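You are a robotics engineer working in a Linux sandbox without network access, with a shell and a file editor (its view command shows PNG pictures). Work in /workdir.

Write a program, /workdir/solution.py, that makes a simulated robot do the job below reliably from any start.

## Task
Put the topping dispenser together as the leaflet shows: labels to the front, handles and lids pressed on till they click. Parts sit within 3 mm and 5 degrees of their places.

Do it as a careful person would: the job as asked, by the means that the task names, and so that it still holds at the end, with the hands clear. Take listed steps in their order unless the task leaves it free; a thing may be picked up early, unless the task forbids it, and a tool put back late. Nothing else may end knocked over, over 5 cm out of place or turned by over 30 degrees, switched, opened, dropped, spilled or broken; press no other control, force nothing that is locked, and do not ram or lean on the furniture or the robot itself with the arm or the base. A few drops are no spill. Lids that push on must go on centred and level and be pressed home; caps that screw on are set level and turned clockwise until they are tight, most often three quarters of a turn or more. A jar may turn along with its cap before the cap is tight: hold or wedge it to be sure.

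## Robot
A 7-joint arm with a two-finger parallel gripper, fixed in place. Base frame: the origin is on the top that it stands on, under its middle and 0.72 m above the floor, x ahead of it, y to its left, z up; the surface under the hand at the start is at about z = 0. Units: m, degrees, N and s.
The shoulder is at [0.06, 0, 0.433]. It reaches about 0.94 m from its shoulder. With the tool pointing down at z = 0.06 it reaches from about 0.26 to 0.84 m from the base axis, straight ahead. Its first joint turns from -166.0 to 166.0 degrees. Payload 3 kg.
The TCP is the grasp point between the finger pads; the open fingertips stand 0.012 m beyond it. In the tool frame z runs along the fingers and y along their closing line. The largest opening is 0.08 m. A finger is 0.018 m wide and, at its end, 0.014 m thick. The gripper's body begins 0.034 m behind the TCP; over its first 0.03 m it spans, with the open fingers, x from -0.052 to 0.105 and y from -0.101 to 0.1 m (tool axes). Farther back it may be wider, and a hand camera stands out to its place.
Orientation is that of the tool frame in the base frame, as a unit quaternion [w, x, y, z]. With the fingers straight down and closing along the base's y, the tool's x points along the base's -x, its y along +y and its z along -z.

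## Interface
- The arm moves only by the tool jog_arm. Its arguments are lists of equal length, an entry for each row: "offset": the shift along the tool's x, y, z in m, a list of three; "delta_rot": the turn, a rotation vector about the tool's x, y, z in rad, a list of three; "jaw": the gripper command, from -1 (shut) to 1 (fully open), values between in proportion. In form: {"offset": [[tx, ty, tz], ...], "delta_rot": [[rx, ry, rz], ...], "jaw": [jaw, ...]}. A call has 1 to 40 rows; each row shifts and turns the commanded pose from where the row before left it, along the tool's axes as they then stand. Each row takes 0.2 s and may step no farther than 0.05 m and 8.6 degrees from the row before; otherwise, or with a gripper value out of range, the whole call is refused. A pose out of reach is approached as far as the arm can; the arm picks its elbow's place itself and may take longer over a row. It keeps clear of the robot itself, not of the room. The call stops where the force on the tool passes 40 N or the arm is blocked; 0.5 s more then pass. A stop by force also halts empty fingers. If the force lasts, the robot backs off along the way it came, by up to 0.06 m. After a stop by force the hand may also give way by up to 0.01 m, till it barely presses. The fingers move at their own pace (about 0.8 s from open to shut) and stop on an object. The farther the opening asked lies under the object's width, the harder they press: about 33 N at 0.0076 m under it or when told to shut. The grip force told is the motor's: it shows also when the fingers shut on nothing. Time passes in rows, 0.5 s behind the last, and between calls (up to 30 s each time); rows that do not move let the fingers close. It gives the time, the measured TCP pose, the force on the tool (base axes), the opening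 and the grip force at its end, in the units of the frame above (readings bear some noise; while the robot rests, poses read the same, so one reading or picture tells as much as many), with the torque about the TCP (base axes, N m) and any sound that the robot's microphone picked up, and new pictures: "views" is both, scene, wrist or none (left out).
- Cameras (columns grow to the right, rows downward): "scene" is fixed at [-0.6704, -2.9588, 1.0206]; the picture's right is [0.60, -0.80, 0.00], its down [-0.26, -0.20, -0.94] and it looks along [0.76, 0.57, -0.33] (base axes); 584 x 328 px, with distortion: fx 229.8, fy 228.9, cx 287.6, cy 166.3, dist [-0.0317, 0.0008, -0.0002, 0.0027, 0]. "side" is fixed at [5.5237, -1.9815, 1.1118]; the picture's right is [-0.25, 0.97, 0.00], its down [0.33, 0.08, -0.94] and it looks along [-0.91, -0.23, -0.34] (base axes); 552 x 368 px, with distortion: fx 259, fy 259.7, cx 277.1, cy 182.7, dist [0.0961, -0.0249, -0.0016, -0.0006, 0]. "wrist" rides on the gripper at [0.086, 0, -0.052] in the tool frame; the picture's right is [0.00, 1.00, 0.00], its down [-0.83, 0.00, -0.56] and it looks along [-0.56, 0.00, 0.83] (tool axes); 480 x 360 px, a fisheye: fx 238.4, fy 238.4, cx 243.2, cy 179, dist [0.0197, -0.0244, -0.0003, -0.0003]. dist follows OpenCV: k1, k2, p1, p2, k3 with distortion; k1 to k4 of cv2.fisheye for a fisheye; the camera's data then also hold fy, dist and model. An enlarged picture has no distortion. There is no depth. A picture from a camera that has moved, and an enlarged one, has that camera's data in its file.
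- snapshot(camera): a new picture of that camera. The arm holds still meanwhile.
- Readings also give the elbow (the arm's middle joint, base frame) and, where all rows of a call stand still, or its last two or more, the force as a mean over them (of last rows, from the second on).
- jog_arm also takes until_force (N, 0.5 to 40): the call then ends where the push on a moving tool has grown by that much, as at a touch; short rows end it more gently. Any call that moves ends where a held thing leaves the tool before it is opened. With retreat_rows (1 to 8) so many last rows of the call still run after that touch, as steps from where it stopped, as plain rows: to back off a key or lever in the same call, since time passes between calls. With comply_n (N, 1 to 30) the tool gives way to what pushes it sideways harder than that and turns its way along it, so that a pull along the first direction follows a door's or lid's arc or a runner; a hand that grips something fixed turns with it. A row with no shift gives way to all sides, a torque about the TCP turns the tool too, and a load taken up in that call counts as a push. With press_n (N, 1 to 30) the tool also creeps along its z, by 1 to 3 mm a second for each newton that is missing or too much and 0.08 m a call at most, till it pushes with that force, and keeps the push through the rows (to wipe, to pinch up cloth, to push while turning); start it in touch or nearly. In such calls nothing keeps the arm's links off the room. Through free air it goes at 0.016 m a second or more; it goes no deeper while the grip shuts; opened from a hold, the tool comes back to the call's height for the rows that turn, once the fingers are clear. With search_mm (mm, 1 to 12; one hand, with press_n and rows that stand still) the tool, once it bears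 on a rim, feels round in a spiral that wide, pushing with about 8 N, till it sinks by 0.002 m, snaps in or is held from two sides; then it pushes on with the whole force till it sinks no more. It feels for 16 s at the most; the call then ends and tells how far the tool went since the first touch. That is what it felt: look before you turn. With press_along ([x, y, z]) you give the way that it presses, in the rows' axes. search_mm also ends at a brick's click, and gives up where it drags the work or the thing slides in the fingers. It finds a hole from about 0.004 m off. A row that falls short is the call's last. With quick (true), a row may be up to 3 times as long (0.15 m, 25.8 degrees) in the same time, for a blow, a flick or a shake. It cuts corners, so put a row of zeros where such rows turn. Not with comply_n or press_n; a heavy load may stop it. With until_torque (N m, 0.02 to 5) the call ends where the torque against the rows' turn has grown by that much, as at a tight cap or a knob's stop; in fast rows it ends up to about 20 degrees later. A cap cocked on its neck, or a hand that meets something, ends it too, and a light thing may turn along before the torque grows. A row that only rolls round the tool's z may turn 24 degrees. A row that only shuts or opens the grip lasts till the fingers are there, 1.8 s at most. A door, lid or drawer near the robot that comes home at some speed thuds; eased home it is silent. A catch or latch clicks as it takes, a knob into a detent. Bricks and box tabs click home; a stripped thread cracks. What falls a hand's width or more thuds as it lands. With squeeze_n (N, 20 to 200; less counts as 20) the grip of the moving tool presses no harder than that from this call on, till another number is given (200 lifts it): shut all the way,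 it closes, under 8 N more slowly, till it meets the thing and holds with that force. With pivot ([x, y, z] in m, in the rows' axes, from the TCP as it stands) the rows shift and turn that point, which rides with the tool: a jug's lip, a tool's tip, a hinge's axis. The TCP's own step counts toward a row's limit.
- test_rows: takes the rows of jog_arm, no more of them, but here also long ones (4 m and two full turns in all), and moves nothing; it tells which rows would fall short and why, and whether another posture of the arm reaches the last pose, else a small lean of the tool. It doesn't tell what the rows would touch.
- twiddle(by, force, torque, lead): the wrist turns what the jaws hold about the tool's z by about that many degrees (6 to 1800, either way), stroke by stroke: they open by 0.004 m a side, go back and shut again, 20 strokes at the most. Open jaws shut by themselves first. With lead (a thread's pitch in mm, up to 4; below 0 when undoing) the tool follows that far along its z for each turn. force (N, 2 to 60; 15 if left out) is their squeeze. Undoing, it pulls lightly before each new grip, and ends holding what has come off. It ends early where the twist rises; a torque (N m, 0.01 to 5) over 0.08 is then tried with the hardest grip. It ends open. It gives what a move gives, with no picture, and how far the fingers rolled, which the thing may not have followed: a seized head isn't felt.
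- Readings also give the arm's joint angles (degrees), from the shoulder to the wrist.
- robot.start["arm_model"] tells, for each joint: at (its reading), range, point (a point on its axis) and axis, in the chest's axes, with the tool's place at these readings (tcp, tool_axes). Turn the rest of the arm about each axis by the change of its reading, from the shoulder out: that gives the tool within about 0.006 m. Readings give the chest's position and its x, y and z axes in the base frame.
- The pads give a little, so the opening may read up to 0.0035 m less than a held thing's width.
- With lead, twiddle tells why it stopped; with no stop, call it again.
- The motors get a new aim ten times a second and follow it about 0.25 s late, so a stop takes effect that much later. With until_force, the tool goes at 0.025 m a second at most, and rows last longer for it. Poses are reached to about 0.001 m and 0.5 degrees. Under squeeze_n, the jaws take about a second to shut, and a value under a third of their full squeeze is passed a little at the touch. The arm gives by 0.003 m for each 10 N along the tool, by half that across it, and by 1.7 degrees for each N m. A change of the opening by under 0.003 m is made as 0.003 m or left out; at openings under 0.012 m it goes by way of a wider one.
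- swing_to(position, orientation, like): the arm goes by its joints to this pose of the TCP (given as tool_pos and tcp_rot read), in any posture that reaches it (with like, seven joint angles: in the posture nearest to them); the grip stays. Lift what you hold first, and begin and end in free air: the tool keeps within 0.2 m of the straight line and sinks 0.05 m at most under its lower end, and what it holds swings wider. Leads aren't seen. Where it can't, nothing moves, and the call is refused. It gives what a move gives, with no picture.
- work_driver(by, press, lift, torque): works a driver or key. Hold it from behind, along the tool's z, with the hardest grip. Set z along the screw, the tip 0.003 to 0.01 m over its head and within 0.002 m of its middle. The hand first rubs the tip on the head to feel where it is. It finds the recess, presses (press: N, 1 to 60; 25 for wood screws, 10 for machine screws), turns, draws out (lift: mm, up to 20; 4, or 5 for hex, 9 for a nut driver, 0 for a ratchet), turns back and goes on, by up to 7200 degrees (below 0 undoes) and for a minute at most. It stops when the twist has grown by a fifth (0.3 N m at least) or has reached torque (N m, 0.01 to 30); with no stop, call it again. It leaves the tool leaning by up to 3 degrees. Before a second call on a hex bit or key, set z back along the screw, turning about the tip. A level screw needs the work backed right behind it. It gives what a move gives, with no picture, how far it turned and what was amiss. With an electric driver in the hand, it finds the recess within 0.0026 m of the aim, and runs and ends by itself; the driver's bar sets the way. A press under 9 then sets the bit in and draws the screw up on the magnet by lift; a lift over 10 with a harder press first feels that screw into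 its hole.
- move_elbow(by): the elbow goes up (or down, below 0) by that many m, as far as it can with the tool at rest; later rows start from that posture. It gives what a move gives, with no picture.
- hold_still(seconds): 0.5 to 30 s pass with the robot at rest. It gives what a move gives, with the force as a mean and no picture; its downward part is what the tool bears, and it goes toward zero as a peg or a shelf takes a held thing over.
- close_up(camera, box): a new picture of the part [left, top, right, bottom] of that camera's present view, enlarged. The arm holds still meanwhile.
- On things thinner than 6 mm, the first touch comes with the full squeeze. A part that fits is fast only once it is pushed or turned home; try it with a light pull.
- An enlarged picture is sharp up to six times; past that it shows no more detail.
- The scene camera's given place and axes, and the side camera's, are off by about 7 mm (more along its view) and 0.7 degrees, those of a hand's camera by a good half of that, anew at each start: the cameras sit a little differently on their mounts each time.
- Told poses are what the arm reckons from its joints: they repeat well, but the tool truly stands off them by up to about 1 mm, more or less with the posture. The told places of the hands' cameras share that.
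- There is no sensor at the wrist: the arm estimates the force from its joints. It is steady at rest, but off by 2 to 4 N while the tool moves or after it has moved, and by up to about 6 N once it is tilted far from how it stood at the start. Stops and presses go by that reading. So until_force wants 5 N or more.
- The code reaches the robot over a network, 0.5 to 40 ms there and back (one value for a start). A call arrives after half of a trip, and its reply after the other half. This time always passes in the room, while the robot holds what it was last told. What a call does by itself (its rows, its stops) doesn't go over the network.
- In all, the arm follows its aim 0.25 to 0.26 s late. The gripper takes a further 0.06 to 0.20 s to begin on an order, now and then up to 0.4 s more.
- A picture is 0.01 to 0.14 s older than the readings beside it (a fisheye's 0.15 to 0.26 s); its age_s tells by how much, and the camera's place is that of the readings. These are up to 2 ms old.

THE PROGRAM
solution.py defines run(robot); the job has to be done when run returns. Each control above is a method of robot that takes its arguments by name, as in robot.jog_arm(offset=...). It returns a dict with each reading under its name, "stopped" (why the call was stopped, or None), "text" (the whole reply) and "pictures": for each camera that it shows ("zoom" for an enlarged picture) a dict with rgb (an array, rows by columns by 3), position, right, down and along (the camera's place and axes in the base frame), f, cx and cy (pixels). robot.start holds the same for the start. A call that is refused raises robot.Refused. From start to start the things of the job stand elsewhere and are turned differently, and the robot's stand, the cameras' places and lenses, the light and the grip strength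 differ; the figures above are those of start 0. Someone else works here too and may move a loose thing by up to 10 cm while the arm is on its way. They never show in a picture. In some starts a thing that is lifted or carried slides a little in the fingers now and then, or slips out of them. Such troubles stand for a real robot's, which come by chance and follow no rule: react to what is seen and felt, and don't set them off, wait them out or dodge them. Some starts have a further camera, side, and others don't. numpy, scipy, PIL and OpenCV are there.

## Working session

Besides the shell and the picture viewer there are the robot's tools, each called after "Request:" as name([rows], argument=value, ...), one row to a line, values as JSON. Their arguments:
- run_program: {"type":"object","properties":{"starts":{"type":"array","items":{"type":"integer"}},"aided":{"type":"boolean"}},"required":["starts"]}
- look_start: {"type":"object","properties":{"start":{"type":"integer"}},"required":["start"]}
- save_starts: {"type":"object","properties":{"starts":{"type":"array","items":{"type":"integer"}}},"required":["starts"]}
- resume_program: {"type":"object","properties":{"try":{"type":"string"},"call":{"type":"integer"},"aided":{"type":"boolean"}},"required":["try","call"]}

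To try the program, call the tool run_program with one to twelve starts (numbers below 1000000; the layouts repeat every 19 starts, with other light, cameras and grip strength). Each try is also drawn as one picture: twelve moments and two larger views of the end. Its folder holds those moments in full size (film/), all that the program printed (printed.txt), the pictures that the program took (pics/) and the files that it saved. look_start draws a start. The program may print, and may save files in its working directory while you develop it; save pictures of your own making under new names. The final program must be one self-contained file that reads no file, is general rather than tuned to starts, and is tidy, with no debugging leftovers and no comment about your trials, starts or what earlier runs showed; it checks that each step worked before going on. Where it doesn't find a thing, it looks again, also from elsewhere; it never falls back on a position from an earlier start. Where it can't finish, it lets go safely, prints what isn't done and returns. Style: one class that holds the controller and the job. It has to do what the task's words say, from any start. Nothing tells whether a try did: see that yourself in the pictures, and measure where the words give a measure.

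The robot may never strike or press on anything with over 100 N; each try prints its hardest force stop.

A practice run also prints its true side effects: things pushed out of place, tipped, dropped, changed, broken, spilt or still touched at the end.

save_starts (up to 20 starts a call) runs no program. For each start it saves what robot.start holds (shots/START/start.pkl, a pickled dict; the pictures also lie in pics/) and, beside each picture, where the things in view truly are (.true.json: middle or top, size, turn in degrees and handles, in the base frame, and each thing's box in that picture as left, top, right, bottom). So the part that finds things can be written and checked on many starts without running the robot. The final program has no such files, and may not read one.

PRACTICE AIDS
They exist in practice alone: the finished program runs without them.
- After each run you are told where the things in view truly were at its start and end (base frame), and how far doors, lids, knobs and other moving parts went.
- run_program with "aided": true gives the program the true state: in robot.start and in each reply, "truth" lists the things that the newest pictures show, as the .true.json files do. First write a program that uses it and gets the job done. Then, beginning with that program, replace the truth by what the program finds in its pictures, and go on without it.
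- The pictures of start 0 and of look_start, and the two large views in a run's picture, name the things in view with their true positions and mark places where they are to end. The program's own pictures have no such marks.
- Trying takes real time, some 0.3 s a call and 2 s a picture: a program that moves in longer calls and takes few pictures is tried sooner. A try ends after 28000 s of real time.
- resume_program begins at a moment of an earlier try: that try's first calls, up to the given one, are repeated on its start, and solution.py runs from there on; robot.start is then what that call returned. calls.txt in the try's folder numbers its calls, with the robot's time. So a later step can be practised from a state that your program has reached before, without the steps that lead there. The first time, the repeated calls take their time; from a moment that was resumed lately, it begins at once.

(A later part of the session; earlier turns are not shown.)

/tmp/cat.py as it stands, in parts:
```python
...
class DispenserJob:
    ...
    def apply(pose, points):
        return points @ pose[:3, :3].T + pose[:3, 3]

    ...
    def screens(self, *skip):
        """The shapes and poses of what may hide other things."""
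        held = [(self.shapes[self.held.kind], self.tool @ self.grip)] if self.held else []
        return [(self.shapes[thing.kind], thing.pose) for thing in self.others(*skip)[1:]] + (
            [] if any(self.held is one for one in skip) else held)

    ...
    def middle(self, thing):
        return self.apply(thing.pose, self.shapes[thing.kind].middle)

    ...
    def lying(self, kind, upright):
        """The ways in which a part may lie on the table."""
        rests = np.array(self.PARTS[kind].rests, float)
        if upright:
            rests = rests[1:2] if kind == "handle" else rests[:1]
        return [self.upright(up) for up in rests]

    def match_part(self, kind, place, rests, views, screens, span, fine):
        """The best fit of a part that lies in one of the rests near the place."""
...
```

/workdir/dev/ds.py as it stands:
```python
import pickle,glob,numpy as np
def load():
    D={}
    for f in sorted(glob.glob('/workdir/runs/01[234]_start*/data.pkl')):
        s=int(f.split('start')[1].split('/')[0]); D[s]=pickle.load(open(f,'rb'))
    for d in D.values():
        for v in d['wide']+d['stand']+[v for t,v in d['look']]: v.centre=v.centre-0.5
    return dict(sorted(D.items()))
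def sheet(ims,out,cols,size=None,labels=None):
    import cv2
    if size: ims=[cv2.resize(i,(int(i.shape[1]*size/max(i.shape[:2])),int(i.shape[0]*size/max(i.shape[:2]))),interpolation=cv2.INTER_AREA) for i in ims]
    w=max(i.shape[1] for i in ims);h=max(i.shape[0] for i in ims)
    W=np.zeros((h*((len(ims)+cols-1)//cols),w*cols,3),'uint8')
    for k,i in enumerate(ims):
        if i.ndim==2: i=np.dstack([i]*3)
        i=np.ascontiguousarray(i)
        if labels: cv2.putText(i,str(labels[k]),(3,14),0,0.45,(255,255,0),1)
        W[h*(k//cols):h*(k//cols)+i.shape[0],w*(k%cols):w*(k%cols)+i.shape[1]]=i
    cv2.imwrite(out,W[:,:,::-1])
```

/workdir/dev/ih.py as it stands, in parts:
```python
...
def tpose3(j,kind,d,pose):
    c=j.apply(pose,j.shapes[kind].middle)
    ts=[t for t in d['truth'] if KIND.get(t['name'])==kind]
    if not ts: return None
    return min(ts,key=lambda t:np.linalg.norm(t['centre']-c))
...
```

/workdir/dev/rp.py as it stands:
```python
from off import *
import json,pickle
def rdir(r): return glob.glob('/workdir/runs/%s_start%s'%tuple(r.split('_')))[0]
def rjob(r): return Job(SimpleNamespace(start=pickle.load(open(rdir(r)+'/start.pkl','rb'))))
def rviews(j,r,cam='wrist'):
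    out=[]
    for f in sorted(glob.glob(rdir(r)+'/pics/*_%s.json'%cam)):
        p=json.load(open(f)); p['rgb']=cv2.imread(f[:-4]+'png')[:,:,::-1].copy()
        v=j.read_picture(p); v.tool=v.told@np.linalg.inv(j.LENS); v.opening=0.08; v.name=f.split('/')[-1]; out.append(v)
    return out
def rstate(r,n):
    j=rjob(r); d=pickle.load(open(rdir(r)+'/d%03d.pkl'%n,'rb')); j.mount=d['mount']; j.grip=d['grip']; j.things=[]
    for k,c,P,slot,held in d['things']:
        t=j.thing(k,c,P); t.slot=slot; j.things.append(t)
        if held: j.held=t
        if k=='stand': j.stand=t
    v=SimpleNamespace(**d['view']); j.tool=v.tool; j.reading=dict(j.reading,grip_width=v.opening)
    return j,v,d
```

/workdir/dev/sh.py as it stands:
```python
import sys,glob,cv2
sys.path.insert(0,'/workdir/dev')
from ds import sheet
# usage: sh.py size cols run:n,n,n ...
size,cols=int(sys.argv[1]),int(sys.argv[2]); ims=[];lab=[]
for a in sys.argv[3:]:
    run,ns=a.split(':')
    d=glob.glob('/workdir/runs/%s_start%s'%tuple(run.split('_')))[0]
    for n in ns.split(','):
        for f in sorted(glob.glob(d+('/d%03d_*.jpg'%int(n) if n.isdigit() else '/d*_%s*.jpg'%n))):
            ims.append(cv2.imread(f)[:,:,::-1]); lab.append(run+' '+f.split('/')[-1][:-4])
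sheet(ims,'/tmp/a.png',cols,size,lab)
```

```bash
cd /workdir; cut -c6-170 runs/021_start18/log.txt | sed 's/\.00//g'
```

```text
   0 [-164 164 -99 99 -164 164 6 181 -164 164 -33 179 -209 119]
   6 GOAL (0.45 60 0.4 0 0 0)
  12   jog  [78 -16 -18 140 -6 55 4] ik [60 -15 0 140 -0 55 0] [59] err [1.20 -0.4 1.40 0.2 -0.1 0.1] None
  12   elb  [78 -16 -18 140 -6 55 4] ik [60 -15 0 140 -0 55 0] [59] err [1.20 -0.4 1.40 0.2 -0.1 0.1] None
  12 GOAL (0.35 -60 0.35 150 0 20)
  20   jog  [-0 -66 -59 165 -74 70 -97] ik [-64 -37 7 172 -13 29 -137] [19] err [-2.40 0.5 0.7 0.2 0 -0.4] None
  22   elb  [-40 -39 -22 170 -42 37 -117] ik [-64 -37 7 172 -13 29 -137] [19] err [-2.40 0.6 0.6 0.2 0 -0.4] None
  22 GOAL (0.6 -80 0.2 -80 0 -25)
  34   jog  [-23 46 -53 117 18 34 78] ik [-64 29 -12 116 -33 37 112] [4] err [1.10 -0.9 1.40 0.1 0.4 0.4] None
  35   elb  [-49 32 -27 117 -20 34 104] ik [-64 29 -12 116 -33 37 112] [4] err [1.40 -1.10 0.9 -0 0.2 0.3] None
  35 GOAL (0.4 -70 0.13 0 0 0)
  40   jog  [-90 20 13 152 -28 9 21] ik [-70 19 -0 154 -0 8 0] [41] err [0.2 -0.5 -0.7 -0 -0.3 -0] None
  41   elb  [-90 20 13 152 -28 9 21] ik [-70 19 -0 154 -0 8 0] [41] err [0.2 -0.5 -0.6 -0.2 -0.3 -0] None
  41 GOAL (0.284 -70 0.13 -11 15 -10)
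  43   jog  [-87 22 -5 174 -40 -29 27] ik [-54 12 -8 161 122 15 -102] [39] err [0.2 0.4 0.5 -0.1 0.4 -0.1] None
  44   elb  [-87 22 -5 174 -40 -29 27] ik [-54 12 -8 161 122 15 -102] [39] err [0.2 0.3 0.5 -0 0.4 -0.1] None
  44 GOAL (0.284 -70 0.13 -11 0 0)
  46   jog  [-70 12 -8 172 -27 -4 30] ik [-70 11 -0 173 0 -5 11] [16] err [-0.3 -0 0 0.1 -0.2 0.1] None
  47   elb  [-70 12 -8 172 -27 -4 30] ik [-70 11 -0 173 0 -5 11] [16] err [-0.3 0.1 -0.1 0.1 -0.2 0.1] None
  47 GOAL (0.36 -70 0.2 140 15 20)
  54   jog  [-108 1 41 159 -61 29 -80] ik [-67 1 -0 160 -60 29 -81] [43] err [0.5 -0 -0.1 0.1 -0.2 -0.1] None
  55   elb  [-108 1 41 159 -61 29 -80] ik [-67 1 -0 160 -60 29 -81] [43] err [0.5 -0 -0.1 0.1 -0.2 -0.1] None
  55 GOAL (0.231 -70 0.134 136 15 20)
  58   jog  [-101 8 32 171 -93 29 -44] ik [-67 6 -1 171 -91 25 -44] [21] err [-0.3 -0.2 0.1 -0.1 0.1 0.1] None
  59   elb  [-101 8 32 171 -93 29 -44] ik [-67 6 -1 171 -91 25 -44] [21] err [-0.3 -0.3 0.1 -0.1 0.1 0.1] None
  59 GOAL (0.36 -70 0.2 172 15 10)
  61   jog  [-102 0 29 162 -60 18 -117] ik [-73 0 0 162 -60 18 -117] [38] err [-0.2 -0.2 -0.8 0.1 -0 0.1] None
  62   elb  [-102 0 29 162 -60 18 -117] ik [-73 0 0 162 -60 18 -117] [38] err [-0.2 -0.2 -0.9 0.1 -0 0.1] None
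  62 GOAL (0.29 -70 0.134 172 15 10)
  64   jog  [-101 12 24 163 -101 20 -80] ik [-75 11 -0 162 -100 15 -78] [37] err [0 0.1 0.9 -0.1 -0.1 -0.1] None
  65   elb  [-101 12 24 163 -101 20 -80] ik [-75 11 -0 162 -100 15 -78] [37] err [0 0.1 0.9 -0.1 -0.1 -0.1] None
  65 GOAL (0.36 -70 0.2 -46 0 10)
  76   jog  [-99 1 28 159 13 28 33] ik [-71 1 0 158 15 28 32] [44] err [-0.1 0.7 -0.3 -0.3 0.2 -0.2] None
  76   elb  [-99 1 28 159 13 28 33] ik [-71 1 0 158 15 28 32] [44] err [-0.1 0.7 -0.3 -0.3 0.2 -0.2] None
  76 GOAL (0.23 -70 0.134 -46 0 10)
  79   jog  [-58 6 -1 174 56 10 0] ik [-70 7 10 174 55 9 1] [14] err [0.7 -0.6 0.3 0.2 0.1 0.3] None
  80   elb  [-58 6 -1 174 56 10 0] ik [-70 7 10 174 55 9 1] [14] err [0.7 -0.6 0.3 0.2 0.1 0.3] None
  80 GOAL (0.25 -70 0.134 0 0 0)
  83   jog  [-69 12 18 169 79 -3 -60] ik [-70 9 -0 179 0 -8 0] [5] err [-0.6 0 0.5 0.2 -0.1 -0.2] None
  84   elb  [-69 12 18 169 79 -3 -60] ik [-70 9 -0 179 0 -8 0] [5] err [-0.6 0 0.5 0.2 -0.1 -0.2] None
  84 GOAL (0.25 -70 0.134 0 0 10)
  86   jog  [-31 9 -29 172 31 11 -20] ik [-70 7 -0 174 -0 10 0] [15] err [0.1 0.5 -0.2 -0.2 0.1 0] None
  87   elb  [-31 9 -29 172 31 11 -20] ik [-70 7 -0 174 -0 10 0] [15] err [0.1 0.5 -0.2 -0.2 0.1 0] None
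  87 GOAL (0.25 -70 0.134 0 0 -10)
  90   jog  [-1 19 -46 165 129 12 -103] ik [-70 16 -0 181 0 -28 0] [-1] err [0.2 -0.5 -0.6 0.2 -0.2 -0] None
  91   elb  [-17 16 -34 163 136 8 -114] ik [-70 16 -0 181 0 -28 0] [-1] err [0.1 -0.7 -0.6 0.1 -0.1 -0] None
  91 GOAL (0.23 -70 0.134 0 0 -20)
  92   jog  [-6 16 -46 165 151 13 -129] ik [-70 28 -0 181 0 -33 0] [-1] err [3.30 -9.20 0.2 4.40 1.60 -0.1] None
  93   elb  [-30 13 -29 163 162 10 -150] ik [-70 28 -0 181 0 -33 0] [-1] err [3.10 -9.50 0.3 4.50 1.70 -0.1] None
  93 clock: 92.9
pos: [0.1418, -0.2257, 0.1343]
ot: [0.108, 0.569, 0.811, -0.076]
_force: [-1.3, 1.1, -0.3]
_torque: [-0.16, -0.05, -0.02]
width: 0.0799
er_force: 0.0
 angles: [-29.7, 12.7, -29.3, 163.1, 162.1, 9.6, -149.5]
: [0.161, -0.104, 0.725]
f reach, approached as far as the arm can: row 1
 position: [0.0, -001, 0.4332]
 axes: [[1.0, 0.0, 0.0], [0.0, 1.0, 0.0], [0.0, 0.0, 1.0]]
```

```bash
cd /workdir; cat > dev/t25.py <<'E'
from ih import *
kind=sys.argv[1]
for f in sorted(glob.glob('runs/0[12][09]_start*/d*_study_%s.jpg'%kind)):
    r=f.split('/')[1].replace('start',''); n=int(f.split('/')[-1][1:4])
    if r=='020_0': continue
    j,v,d=rstate(r,n); part=[t for t in j.things if t.kind==kind][-1]
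    t=tpose3(j,kind,d,d['items'][0][1])
    if t is None or np.linalg.norm(t['centre'][:2]-j.middle(part)[:2])>0.03: continue
    t0=time.time()
    pose,a=j.match_part(kind,j.middle(part)[:2],j.lying(kind,True),[v],j.screens(part),0.02,True)
    yaw=np.degrees(np.arctan2(pose[1,0],pose[0,0])); per={'chute':180,'lid':90,'handle':1,'hopper':90}.get(kind,360)
    e=(j.apply(pose,j.shapes[kind].middle)-t['centre'])*1000; ey=(yaw-t['yaw']+per/2)%per-per/2
    if np.abs(e).max()>2.2 or abs(ey)>2 or a<0.6: print(r,n,'%.2f'%a,e.round(1),'%.1f'%ey,'%.1fs'%(time.time()-t0))
    else: print('.',end='')
E
python3 dev/t25.py wheel; python3 dev/sh.py 480 2 020_3:3,4
```

```text
.....019_13 4 0.66 [  4.1 -14.   -0.6] -179.8 0.7s
...019_13 36 0.69 [  4.4 -13.   -0.3] -179.4 0.9s
.019_13 42 0.71 [  4.4 -13.   -0.4] -179.6 0.9s
...019_9 21 0.67 [  5.9 -12.6  -0.3] -179.8 1.0s
019_9 24 0.70 [  5.6 -12.3  -0.3] -179.4 1.0s
019_9 27 0.69 [  5.8 -12.7  -0.3] -179.3 1.0s
019_9 30 0.67 [  6.  -12.7  -0.4] -179.8 1.0s
019_9 33 0.71 [  5.8 -12.6  -0.3] -179.4 1.0s
019_9 36 0.70 [  5.8 -12.7  -0.3] -179.7 1.0s
019_9 39 0.67 [  5.8 -12.8  -0.4] -179.8 1.0s
.......020_13 4 0.67 [  4.8 -13.1  -0.3] -179.6 0.7s
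.....020_3 3 0.59 [  6.  -13.2  -0.3] -179.6 0.6s
.....020_6 51 0.79 [-0.7 -0.2 -0.4] 179.5 1.1s
.....
```

View /tmp/a.png

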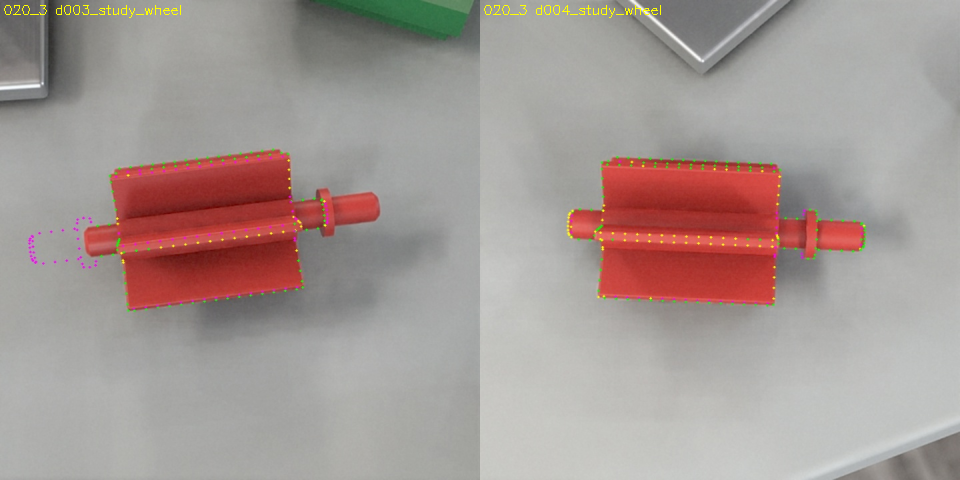

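```bash
cd /workdir && ls && wc -l src/*
```

```text
dev
pics
runs
shots
solution.py
src
start0
   62 src/a_head.py
   34 src/b_init.py
  202 src/c_geom.py
  111 src/d_shapes.py
  111 src/e_fit.py
  142 src/f_find.py
  167 src/g_plan.py
  245 src/h_look.py
  231 src/i_grasp.py
  211 src/j_act.py
 1516 total
```

```bash
cd /workdir && cat src/a_head* src/b_init* src/c_geom*
```

```text
"""Assembles the topping dispenser with one arm and its wrist camera."""
import itertools
from types import SimpleNamespace

import cv2
import numpy as np
from scipy import ndimage
from scipy.spatial import ConvexHull
from scipy.spatial.transform import Rotation

MM = 0.001


class DispenserJob:
    """Controller and job. Poses are 4x4 matrices in the base frame, in metres and degrees."""

    CELL = 0.004
    BLOCKED = 150
    PLAY = 2.2 * MM
    GIVE = 0.3 * MM
    SIDES = ("left", "right")
    ROUNDS = ((0.36, 0), (0.46, -20), (0.3, 20))
    DOWN = np.diag([-1.0, 1.0, -1.0, 1.0])
    LENS = np.array([[0.0, -0.8270, -0.5622, 0.086],
                     [1.0, 0.0, 0.0, 0.0],
                     [0.0, -0.5622, 0.8270, -0.052],
                     [0.0, 0.0, 0.0, 1.0]])

    # Boxes round each kind of thing: x, y and z limits in mm, and a turn about x in degrees.
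    BOUNDS = {
        "stand": [(-105, 105, -40, 63, 0, 105, 0), (-105, 105, -63, 63, 0, 9, 0)],
        "leaflet": [(-212, 212, -86, -76, -48, 260, -30), (-212, 212, 0, 97, 0, 160, 0)],
        "robot": [(-200, 68, -150, 200, 0, 100, 0), (-150, 78, -35, 35, 100, 520, 0),
                  (-150, 62, -62, 62, 100, 520, 0), (-150, 35, -90, 90, 100, 520, 0)],
        "chute": [(-28, 28, -28, 28, 28, 84, 0), (-22, 22, -22, 22, 0, 28, 0)],
        "wheel": [(-20, 20, -16, 30, -18, 18, 0), (-6, 6, -39, 39, -6, 6, 0)],
        "handle": [(-16, 16, -10, 10, -16, 16, 0)],
        "hopper": [(-28, 28, -28, 28, 0, 95, 0)],
        "lid": [(-28, 28, -28, 28, 0, 10, 0), (-9, 9, -9, 9, 10, 26, 0)],
    }
    # The parts in the leaflet's order. onto, place (mm), way and depth (mm) tell what each goes onto,
    # where, from which side and how far in. twins gives the axis and the step (degrees) of the turns
    # that leave it the same. patch is the height and radius (mm) of its patch of colour. rests lists
    # which of its directions may point up on the table: the first as it is to be fitted.
    PARTS = {
        "chute": SimpleNamespace(
            colours=("black", "black"), onto="stand", place=(0, 2.65, 77), way=(0, 0, -1), depth=28,
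            twins=("z", 180), patch=(48, 34), rests=[(0, 0, 1), (1, 0, 0), (0, 1, 0), (0, 0, -1)]),
        "wheel": SimpleNamespace(
            colours=("red", "red"), onto="chute", place=(0, -7, 53), way=(0, 0, -1), depth=49,
            twins=("y", 1), patch=(18, 24), rests=[(0, 0, 1)]),
        "handle": SimpleNamespace(
            colours=("white", "white"), onto="wheel", place=(0, -36.3, 0), way=(0, 1, 0), depth=13,
            twins=("y", 1), patch=(12, 17), rests=[(0, 0, 1), (0, -1, 0), (0, 1, 0)]),
        "hopper": SimpleNamespace(
            colours=("green", "orange"), onto="chute", place=(0, 0, 74), way=(0, 0, -1), depth=10,
            twins=("z", 360), patch=(50, 36), rests=[(0, 0, 1), (1, 0, 0), (0, 0, -1)]),
        "lid": SimpleNamespace(
            colours=("black", "black"), onto="hopper", place=(0, 0, 88), way=(0, 0, -1), depth=7,
            twins=("z", 90), patch=(10, 32), rests=[(0, 0, 1), (0, 0, -1), (0.62, 0, -0.78)]),
    }

    def __init__(self, robot):
        self.robot = robot
        self.heard = ""
        self.jaw = 1.0
        self.note(robot.start)
        arm = robot.start["arm_model"]
        chest = np.array(robot.start["chest position"])
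        self.joint_points = np.array(arm["point"]) + chest
        self.joint_axes = np.array(arm["axis"]) / np.linalg.norm(arm["axis"], axis=1, keepdims=True)
        self.joint_zero = np.radians(arm["at"])
        self.joint_range = np.radians(arm["range"])
        self.joint_range[3, 1] += np.radians(7)  # the arm gains this much by swinging its elbow out
        self.tool_zero = self.tool.copy()
        self.shoulder = self.joint_points[1]
        self.wide = self.read_picture(robot.start["pictures"]["wrist"])
        self.mount = np.eye(4)

        self.shapes = self.make_shapes()
        self.stand = None
        self.things = [self.thing("robot", None, self.shift(*self.shoulder[:2]))]
        self.held = None
        self.grip = None
        self.width = 0.0
        self.taken_at = None
        self.rounds = itertools.cycle(self.ROUNDS)
        self.colours = self.PARTS["hopper"].colours
        self.table = None

    @staticmethod
    def thing(kind, colour, pose, slot=None):
        """fronts lists the turns about z that may bring its label to the front, failed the grips tried in vain."""
        fronts = [0, 90, 180, 270] if kind == "hopper" else [0]
        return SimpleNamespace(kind=kind, colour=colour, pose=pose, slot=slot, fronts=fronts, failed=[])

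    # ------------------------------------------------------------------ poses

    @staticmethod
    def shift(x=0.0, y=0.0, z=0.0):
        pose = np.eye(4)
        pose[:3, 3] = x, y, z
        return pose

    @staticmethod
    def turn(axis, degrees):
        pose = np.eye(4)
        pose[:3, :3] = Rotation.from_euler(axis, degrees, degrees=True).as_matrix()
        return pose

    @staticmethod
    def screw(step):
        """The pose given by a shift and a rotation vector."""
        pose = np.eye(4)
        pose[:3, :3] = Rotation.from_rotvec(step[3:]).as_matrix()
        pose[:3, 3] = step[:3]
        return pose

    @staticmethod
    def between(a, b):
        """The shift and rotation vector that lead from a to b, in the axes of a."""
        step = np.linalg.solve(a, b)
        return np.r_[step[:3, 3], Rotation.from_matrix(step[:3, :3]).as_rotvec()]

    @classmethod
    def gap(cls, a, b):
        """Distance and angle between two poses."""
        step = cls.between(a, b)
        return np.linalg.norm(step[:3]), np.degrees(np.linalg.norm(step[3:]))

    @staticmethod
    def apply(pose, points):
        return points @ pose[:3, :3].T + pose[:3, 3]

    def tool_pose(self, place, yaw, tilt=0.0):
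        """Fingers down, the camera looking toward yaw; a positive tilt lifts the camera's side."""
        return self.shift(*place) @ self.turn("z", yaw) @ self.DOWN @ self.turn("y", tilt)

    def to_polar(self, pose):
        """Radius, bearing and height about the first joint, the wrist's twist and its lean."""
        x, y = pose[:2, 3] - self.shoulder[:2]
        bearing = np.degrees(np.arctan2(y, x))
        upright = Rotation.from_matrix((pose @ self.DOWN)[:3, :3])
        quat = upright.as_quat()
        yaw = np.degrees(2 * np.arctan2(quat[2], quat[3]))
        lean = (Rotation.from_euler("z", -yaw, degrees=True) * upright).as_rotvec(degrees=True)
        twist = (yaw - bearing + 135) % 360 - 135
        return np.array([np.hypot(x, y), bearing, pose[2, 3], twist, lean[0], lean[1]])

    def from_polar(self, polar):
        radius, bearing, height, twist, lean_x, lean_y = polar
        lean = self.screw(np.radians([0, 0, 0, lean_x, lean_y, 0]))
        return (self.shift(*self.shoulder[:2], height) @ self.turn("z", bearing)
                @ self.shift(radius) @ self.turn("z", twist) @ lean @ self.DOWN)

    # ------------------------------------------------------------- kinematics

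    def forward(self, angles):
        """Tool poses, joint points and joint axes for rows of joint angles in radians."""
        frame = np.tile(np.eye(4), (len(angles), 1, 1))
        points, axes = [], []
        for point, axis, change in zip(self.joint_points, self.joint_axes,
                                       (angles - self.joint_zero).T):
            points.append(frame[:, :3, :3] @ point + frame[:, :3, 3])
            axes.append(frame[:, :3, :3] @ axis)
            joint = np.tile(np.eye(4), (len(angles), 1, 1))
            joint[:, :3, :3] = Rotation.from_rotvec(change[:, None] * axis).as_matrix()
            joint[:, :3, 3] = point - joint[:, :3, :3] @ point
            frame = frame @ joint
        return frame @ self.tool_zero, np.stack(points, 1), np.stack(axes, 1)

    def postures(self, poses):
        """Elbow-up joint angles for the poses, and the room left to the limits (degrees)."""
        poses = np.array(poses)
        polar = np.array([self.to_polar(pose) for pose in poses])
        angles = np.radians(np.tile([0.0, 15, 0, 125, 0, 40, 0], (len(poses), 1)))
        angles[:, 0] = np.radians(polar[:, 1])
        angles[:, 6] = -np.radians(polar[:, 3])
        low, high = self.joint_range.T
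        for index in range(50):
            tool, points, axes = self.forward(angles)
            turn = poses[:, :3, :3] @ tool[:, :3, :3].transpose(0, 2, 1)
            error = np.c_[poses[:, :3, 3] - tool[:, :3, 3],
                          0.3 * Rotation.from_matrix(turn).as_rotvec()]
            jacobian = np.concatenate([np.cross(axes, tool[:, None, :3, 3] - points), 0.3 * axes], 2)
            inverse = jacobian @ np.linalg.inv(jacobian.transpose(0, 2, 1) @ jacobian + 4e-4 * np.eye(6))
            ease = -0.2 * angles * [0, 0, 1, 0, 0.5, 0, 0] * (index < 40)
            error -= np.einsum("nij,ni->nj", jacobian, ease)
            step = np.einsum("nij,nj->ni", inverse, error) + ease
            angles = np.clip(angles + np.clip(step, -0.25, 0.25), low, high)
        room = np.degrees(np.minimum(angles - low, high - angles)) * [1, 1, 1, 2, 1, 1, 0.5]
        room = np.minimum(room.min(1), np.degrees(angles[:, 3]) - 35)
        reached = np.linalg.norm(error, axis=1) < MM
        return angles, np.where(reached, room, -1.0)

    # ----------------------------------------------------------------- motion

    def note(self, reply):
        """Takes in the readings of a reply."""
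        w, x, y, z = reply["tcp_rot"]
        self.reading = reply
        self.tool = self.shift(*reply["tool_pos"])
        self.tool[:3, :3] = Rotation.from_quat([x, y, z, w]).as_matrix()
        self.force = np.array(reply.get("mean force", reply["wrist_force"]))
        self.heard += str(reply.get("heard", ""))
        if "heard" in reply["text"] or reply["stopped"]: self.log("  *", reply.get("heard"), str(reply["stopped"])[:90], self.force)  #D

    def jog(self, path, rest=0, **options):
        """Runs through the poses and then rests for some rows. False if the arm was stopped."""
        path = [self.tool, *path]
        rows = [self.between(a, b) for a, b in zip(path, path[1:])] + [np.zeros(6)] * rest
        for first in range(0, len(rows), 40):
            batch = np.array(rows[first:first + 40])
            self.note(self.robot.jog_arm(offset=batch[:, :3].tolist(), delta_rot=batch[:, 3:].tolist(),
                                         jaw=[self.jaw] * len(batch), **options))
            if self.reading["stopped"]:
                return False
        return True

    def move(self, path, rest=0, **options):
        if not self.jog(path, rest, **options):
            raise RuntimeError("the arm was stopped")

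    def line(self, start, goal, step=0.02):
        distance, angle = self.gap(start, goal)
        count = int(max(distance / step, angle / 6)) + 1
        whole = self.between(start, goal)
        return [start @ self.screw(whole * (index + 1) / count) for index in range(count)]

    def arc(self, start, goal, stride=None):
        """A path round the base: rows that start and end gently, or a few long strides."""
        a, b = self.to_polar(start), self.to_polar(goal)
        span = np.abs(b - a)
        length = np.linalg.norm([span[0], np.radians(span[1]) * max(a[0], b[0]), span[2]])
        angle = np.linalg.norm([abs(b[1] + b[3] - a[1] - a[3]), span[4], span[5]])
        count = int(1.6 * max(length / 0.045, angle / 8, span[3] / 12)) + 1
        shares = 0.5 - 0.5 * np.cos(np.pi * np.arange(1, count + 1) / count)
        if stride:
            shares = np.linspace(0, 1, int(length / stride) + 2)[1:]
        return [self.from_polar(a + (b - a) * share) for share in shares]

    def settle(self, goal, within=0.3 * MM):
        """Steps to the goal until the readings agree with it."""
        for _ in range(4):
            distance, angle = self.gap(self.tool, goal)
            if distance < within and angle < 0.15 + within * 200:
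                return True
            self.move(self.line(self.tool, goal), rest=3)
        return self.gap(self.tool, goal)[0] < within + MM

    def set_jaw(self, opening):
        """Opens or shuts the fingers to an opening in metres."""
        self.jaw = float(np.clip(opening / 0.04 - 1, -1, 1))
        self.jog([], rest=4)

    # --------------------------------------------------------------- pictures

    def read_picture(self, picture):
        pose = self.shift(*picture["position"])
        axes = np.column_stack([picture["right"], picture["down"], picture["along"]])
        pose[:3, :3] = Rotation.from_matrix(axes).as_matrix()
        return SimpleNamespace(rgb=picture["rgb"], told=pose, f=picture["f"],
                               centre=np.array([picture["cx"], picture["cy"]]) - 0.5,
                               dist=picture["dist"] if picture.get("model") == "fisheye" else None,
                               tool=self.tool.copy(), opening=self.reading["grip_width"])

    def snapshot(self):
        return self.read_picture(self.robot.snapshot(camera="wrist")["pictures"]["wrist"])

    def close_up(self, points):
        """An enlarged picture that holds the points."""
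        wide = SimpleNamespace(**{**vars(self.wide), "told": self.tool @ self.LENS})
        pixels = self.project(wide, points)
        size = np.array(self.wide.rgb.shape[1::-1])
        low, high = np.clip(pixels.min(0), 0, size), np.clip(pixels.max(0), 0, size)
        half = np.clip((high - low) / 2, 38, 150)
        middle = np.clip((low + high) / 2, half, size - half)
        box = [int(value) for value in (*(middle - half), *(middle + half))]
        return self.coarser(self.read_picture(self.robot.close_up(camera="wrist", box=box)["pictures"]["zoom"]), points)

    def coarser(self, view, points):
        """The view with no more pixels for each millimetre than the shapes are true to."""
        factor = 4.0 / MM * np.linalg.norm(points.mean(0) - self.eye(view)) / view.f
        if factor < 0.95:
            view.rgb = cv2.resize(view.rgb, None, fx=factor, fy=factor, interpolation=cv2.INTER_AREA)
            view.f, view.centre = view.f * factor, (view.centre + 0.5) * factor - 0.5
        return view

    def project(self, view, points):
        camera = view.told @ self.mount
        local = (points - camera[:3, 3]) @ camera[:3, :3]
        if view.dist is None:
            return view.centre + view.f * local[..., :2] / np.maximum(local[..., 2:], 1e-3)
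        radius = np.linalg.norm(local[..., :2], axis=-1, keepdims=True) + 1e-9
        angle = np.minimum(np.arctan2(radius, local[..., 2:]), 1.4)
        bent = angle * np.polyval([*view.dist[::-1], 1], angle ** 2)
        return view.centre + view.f * bent * local[..., :2] / radius
```

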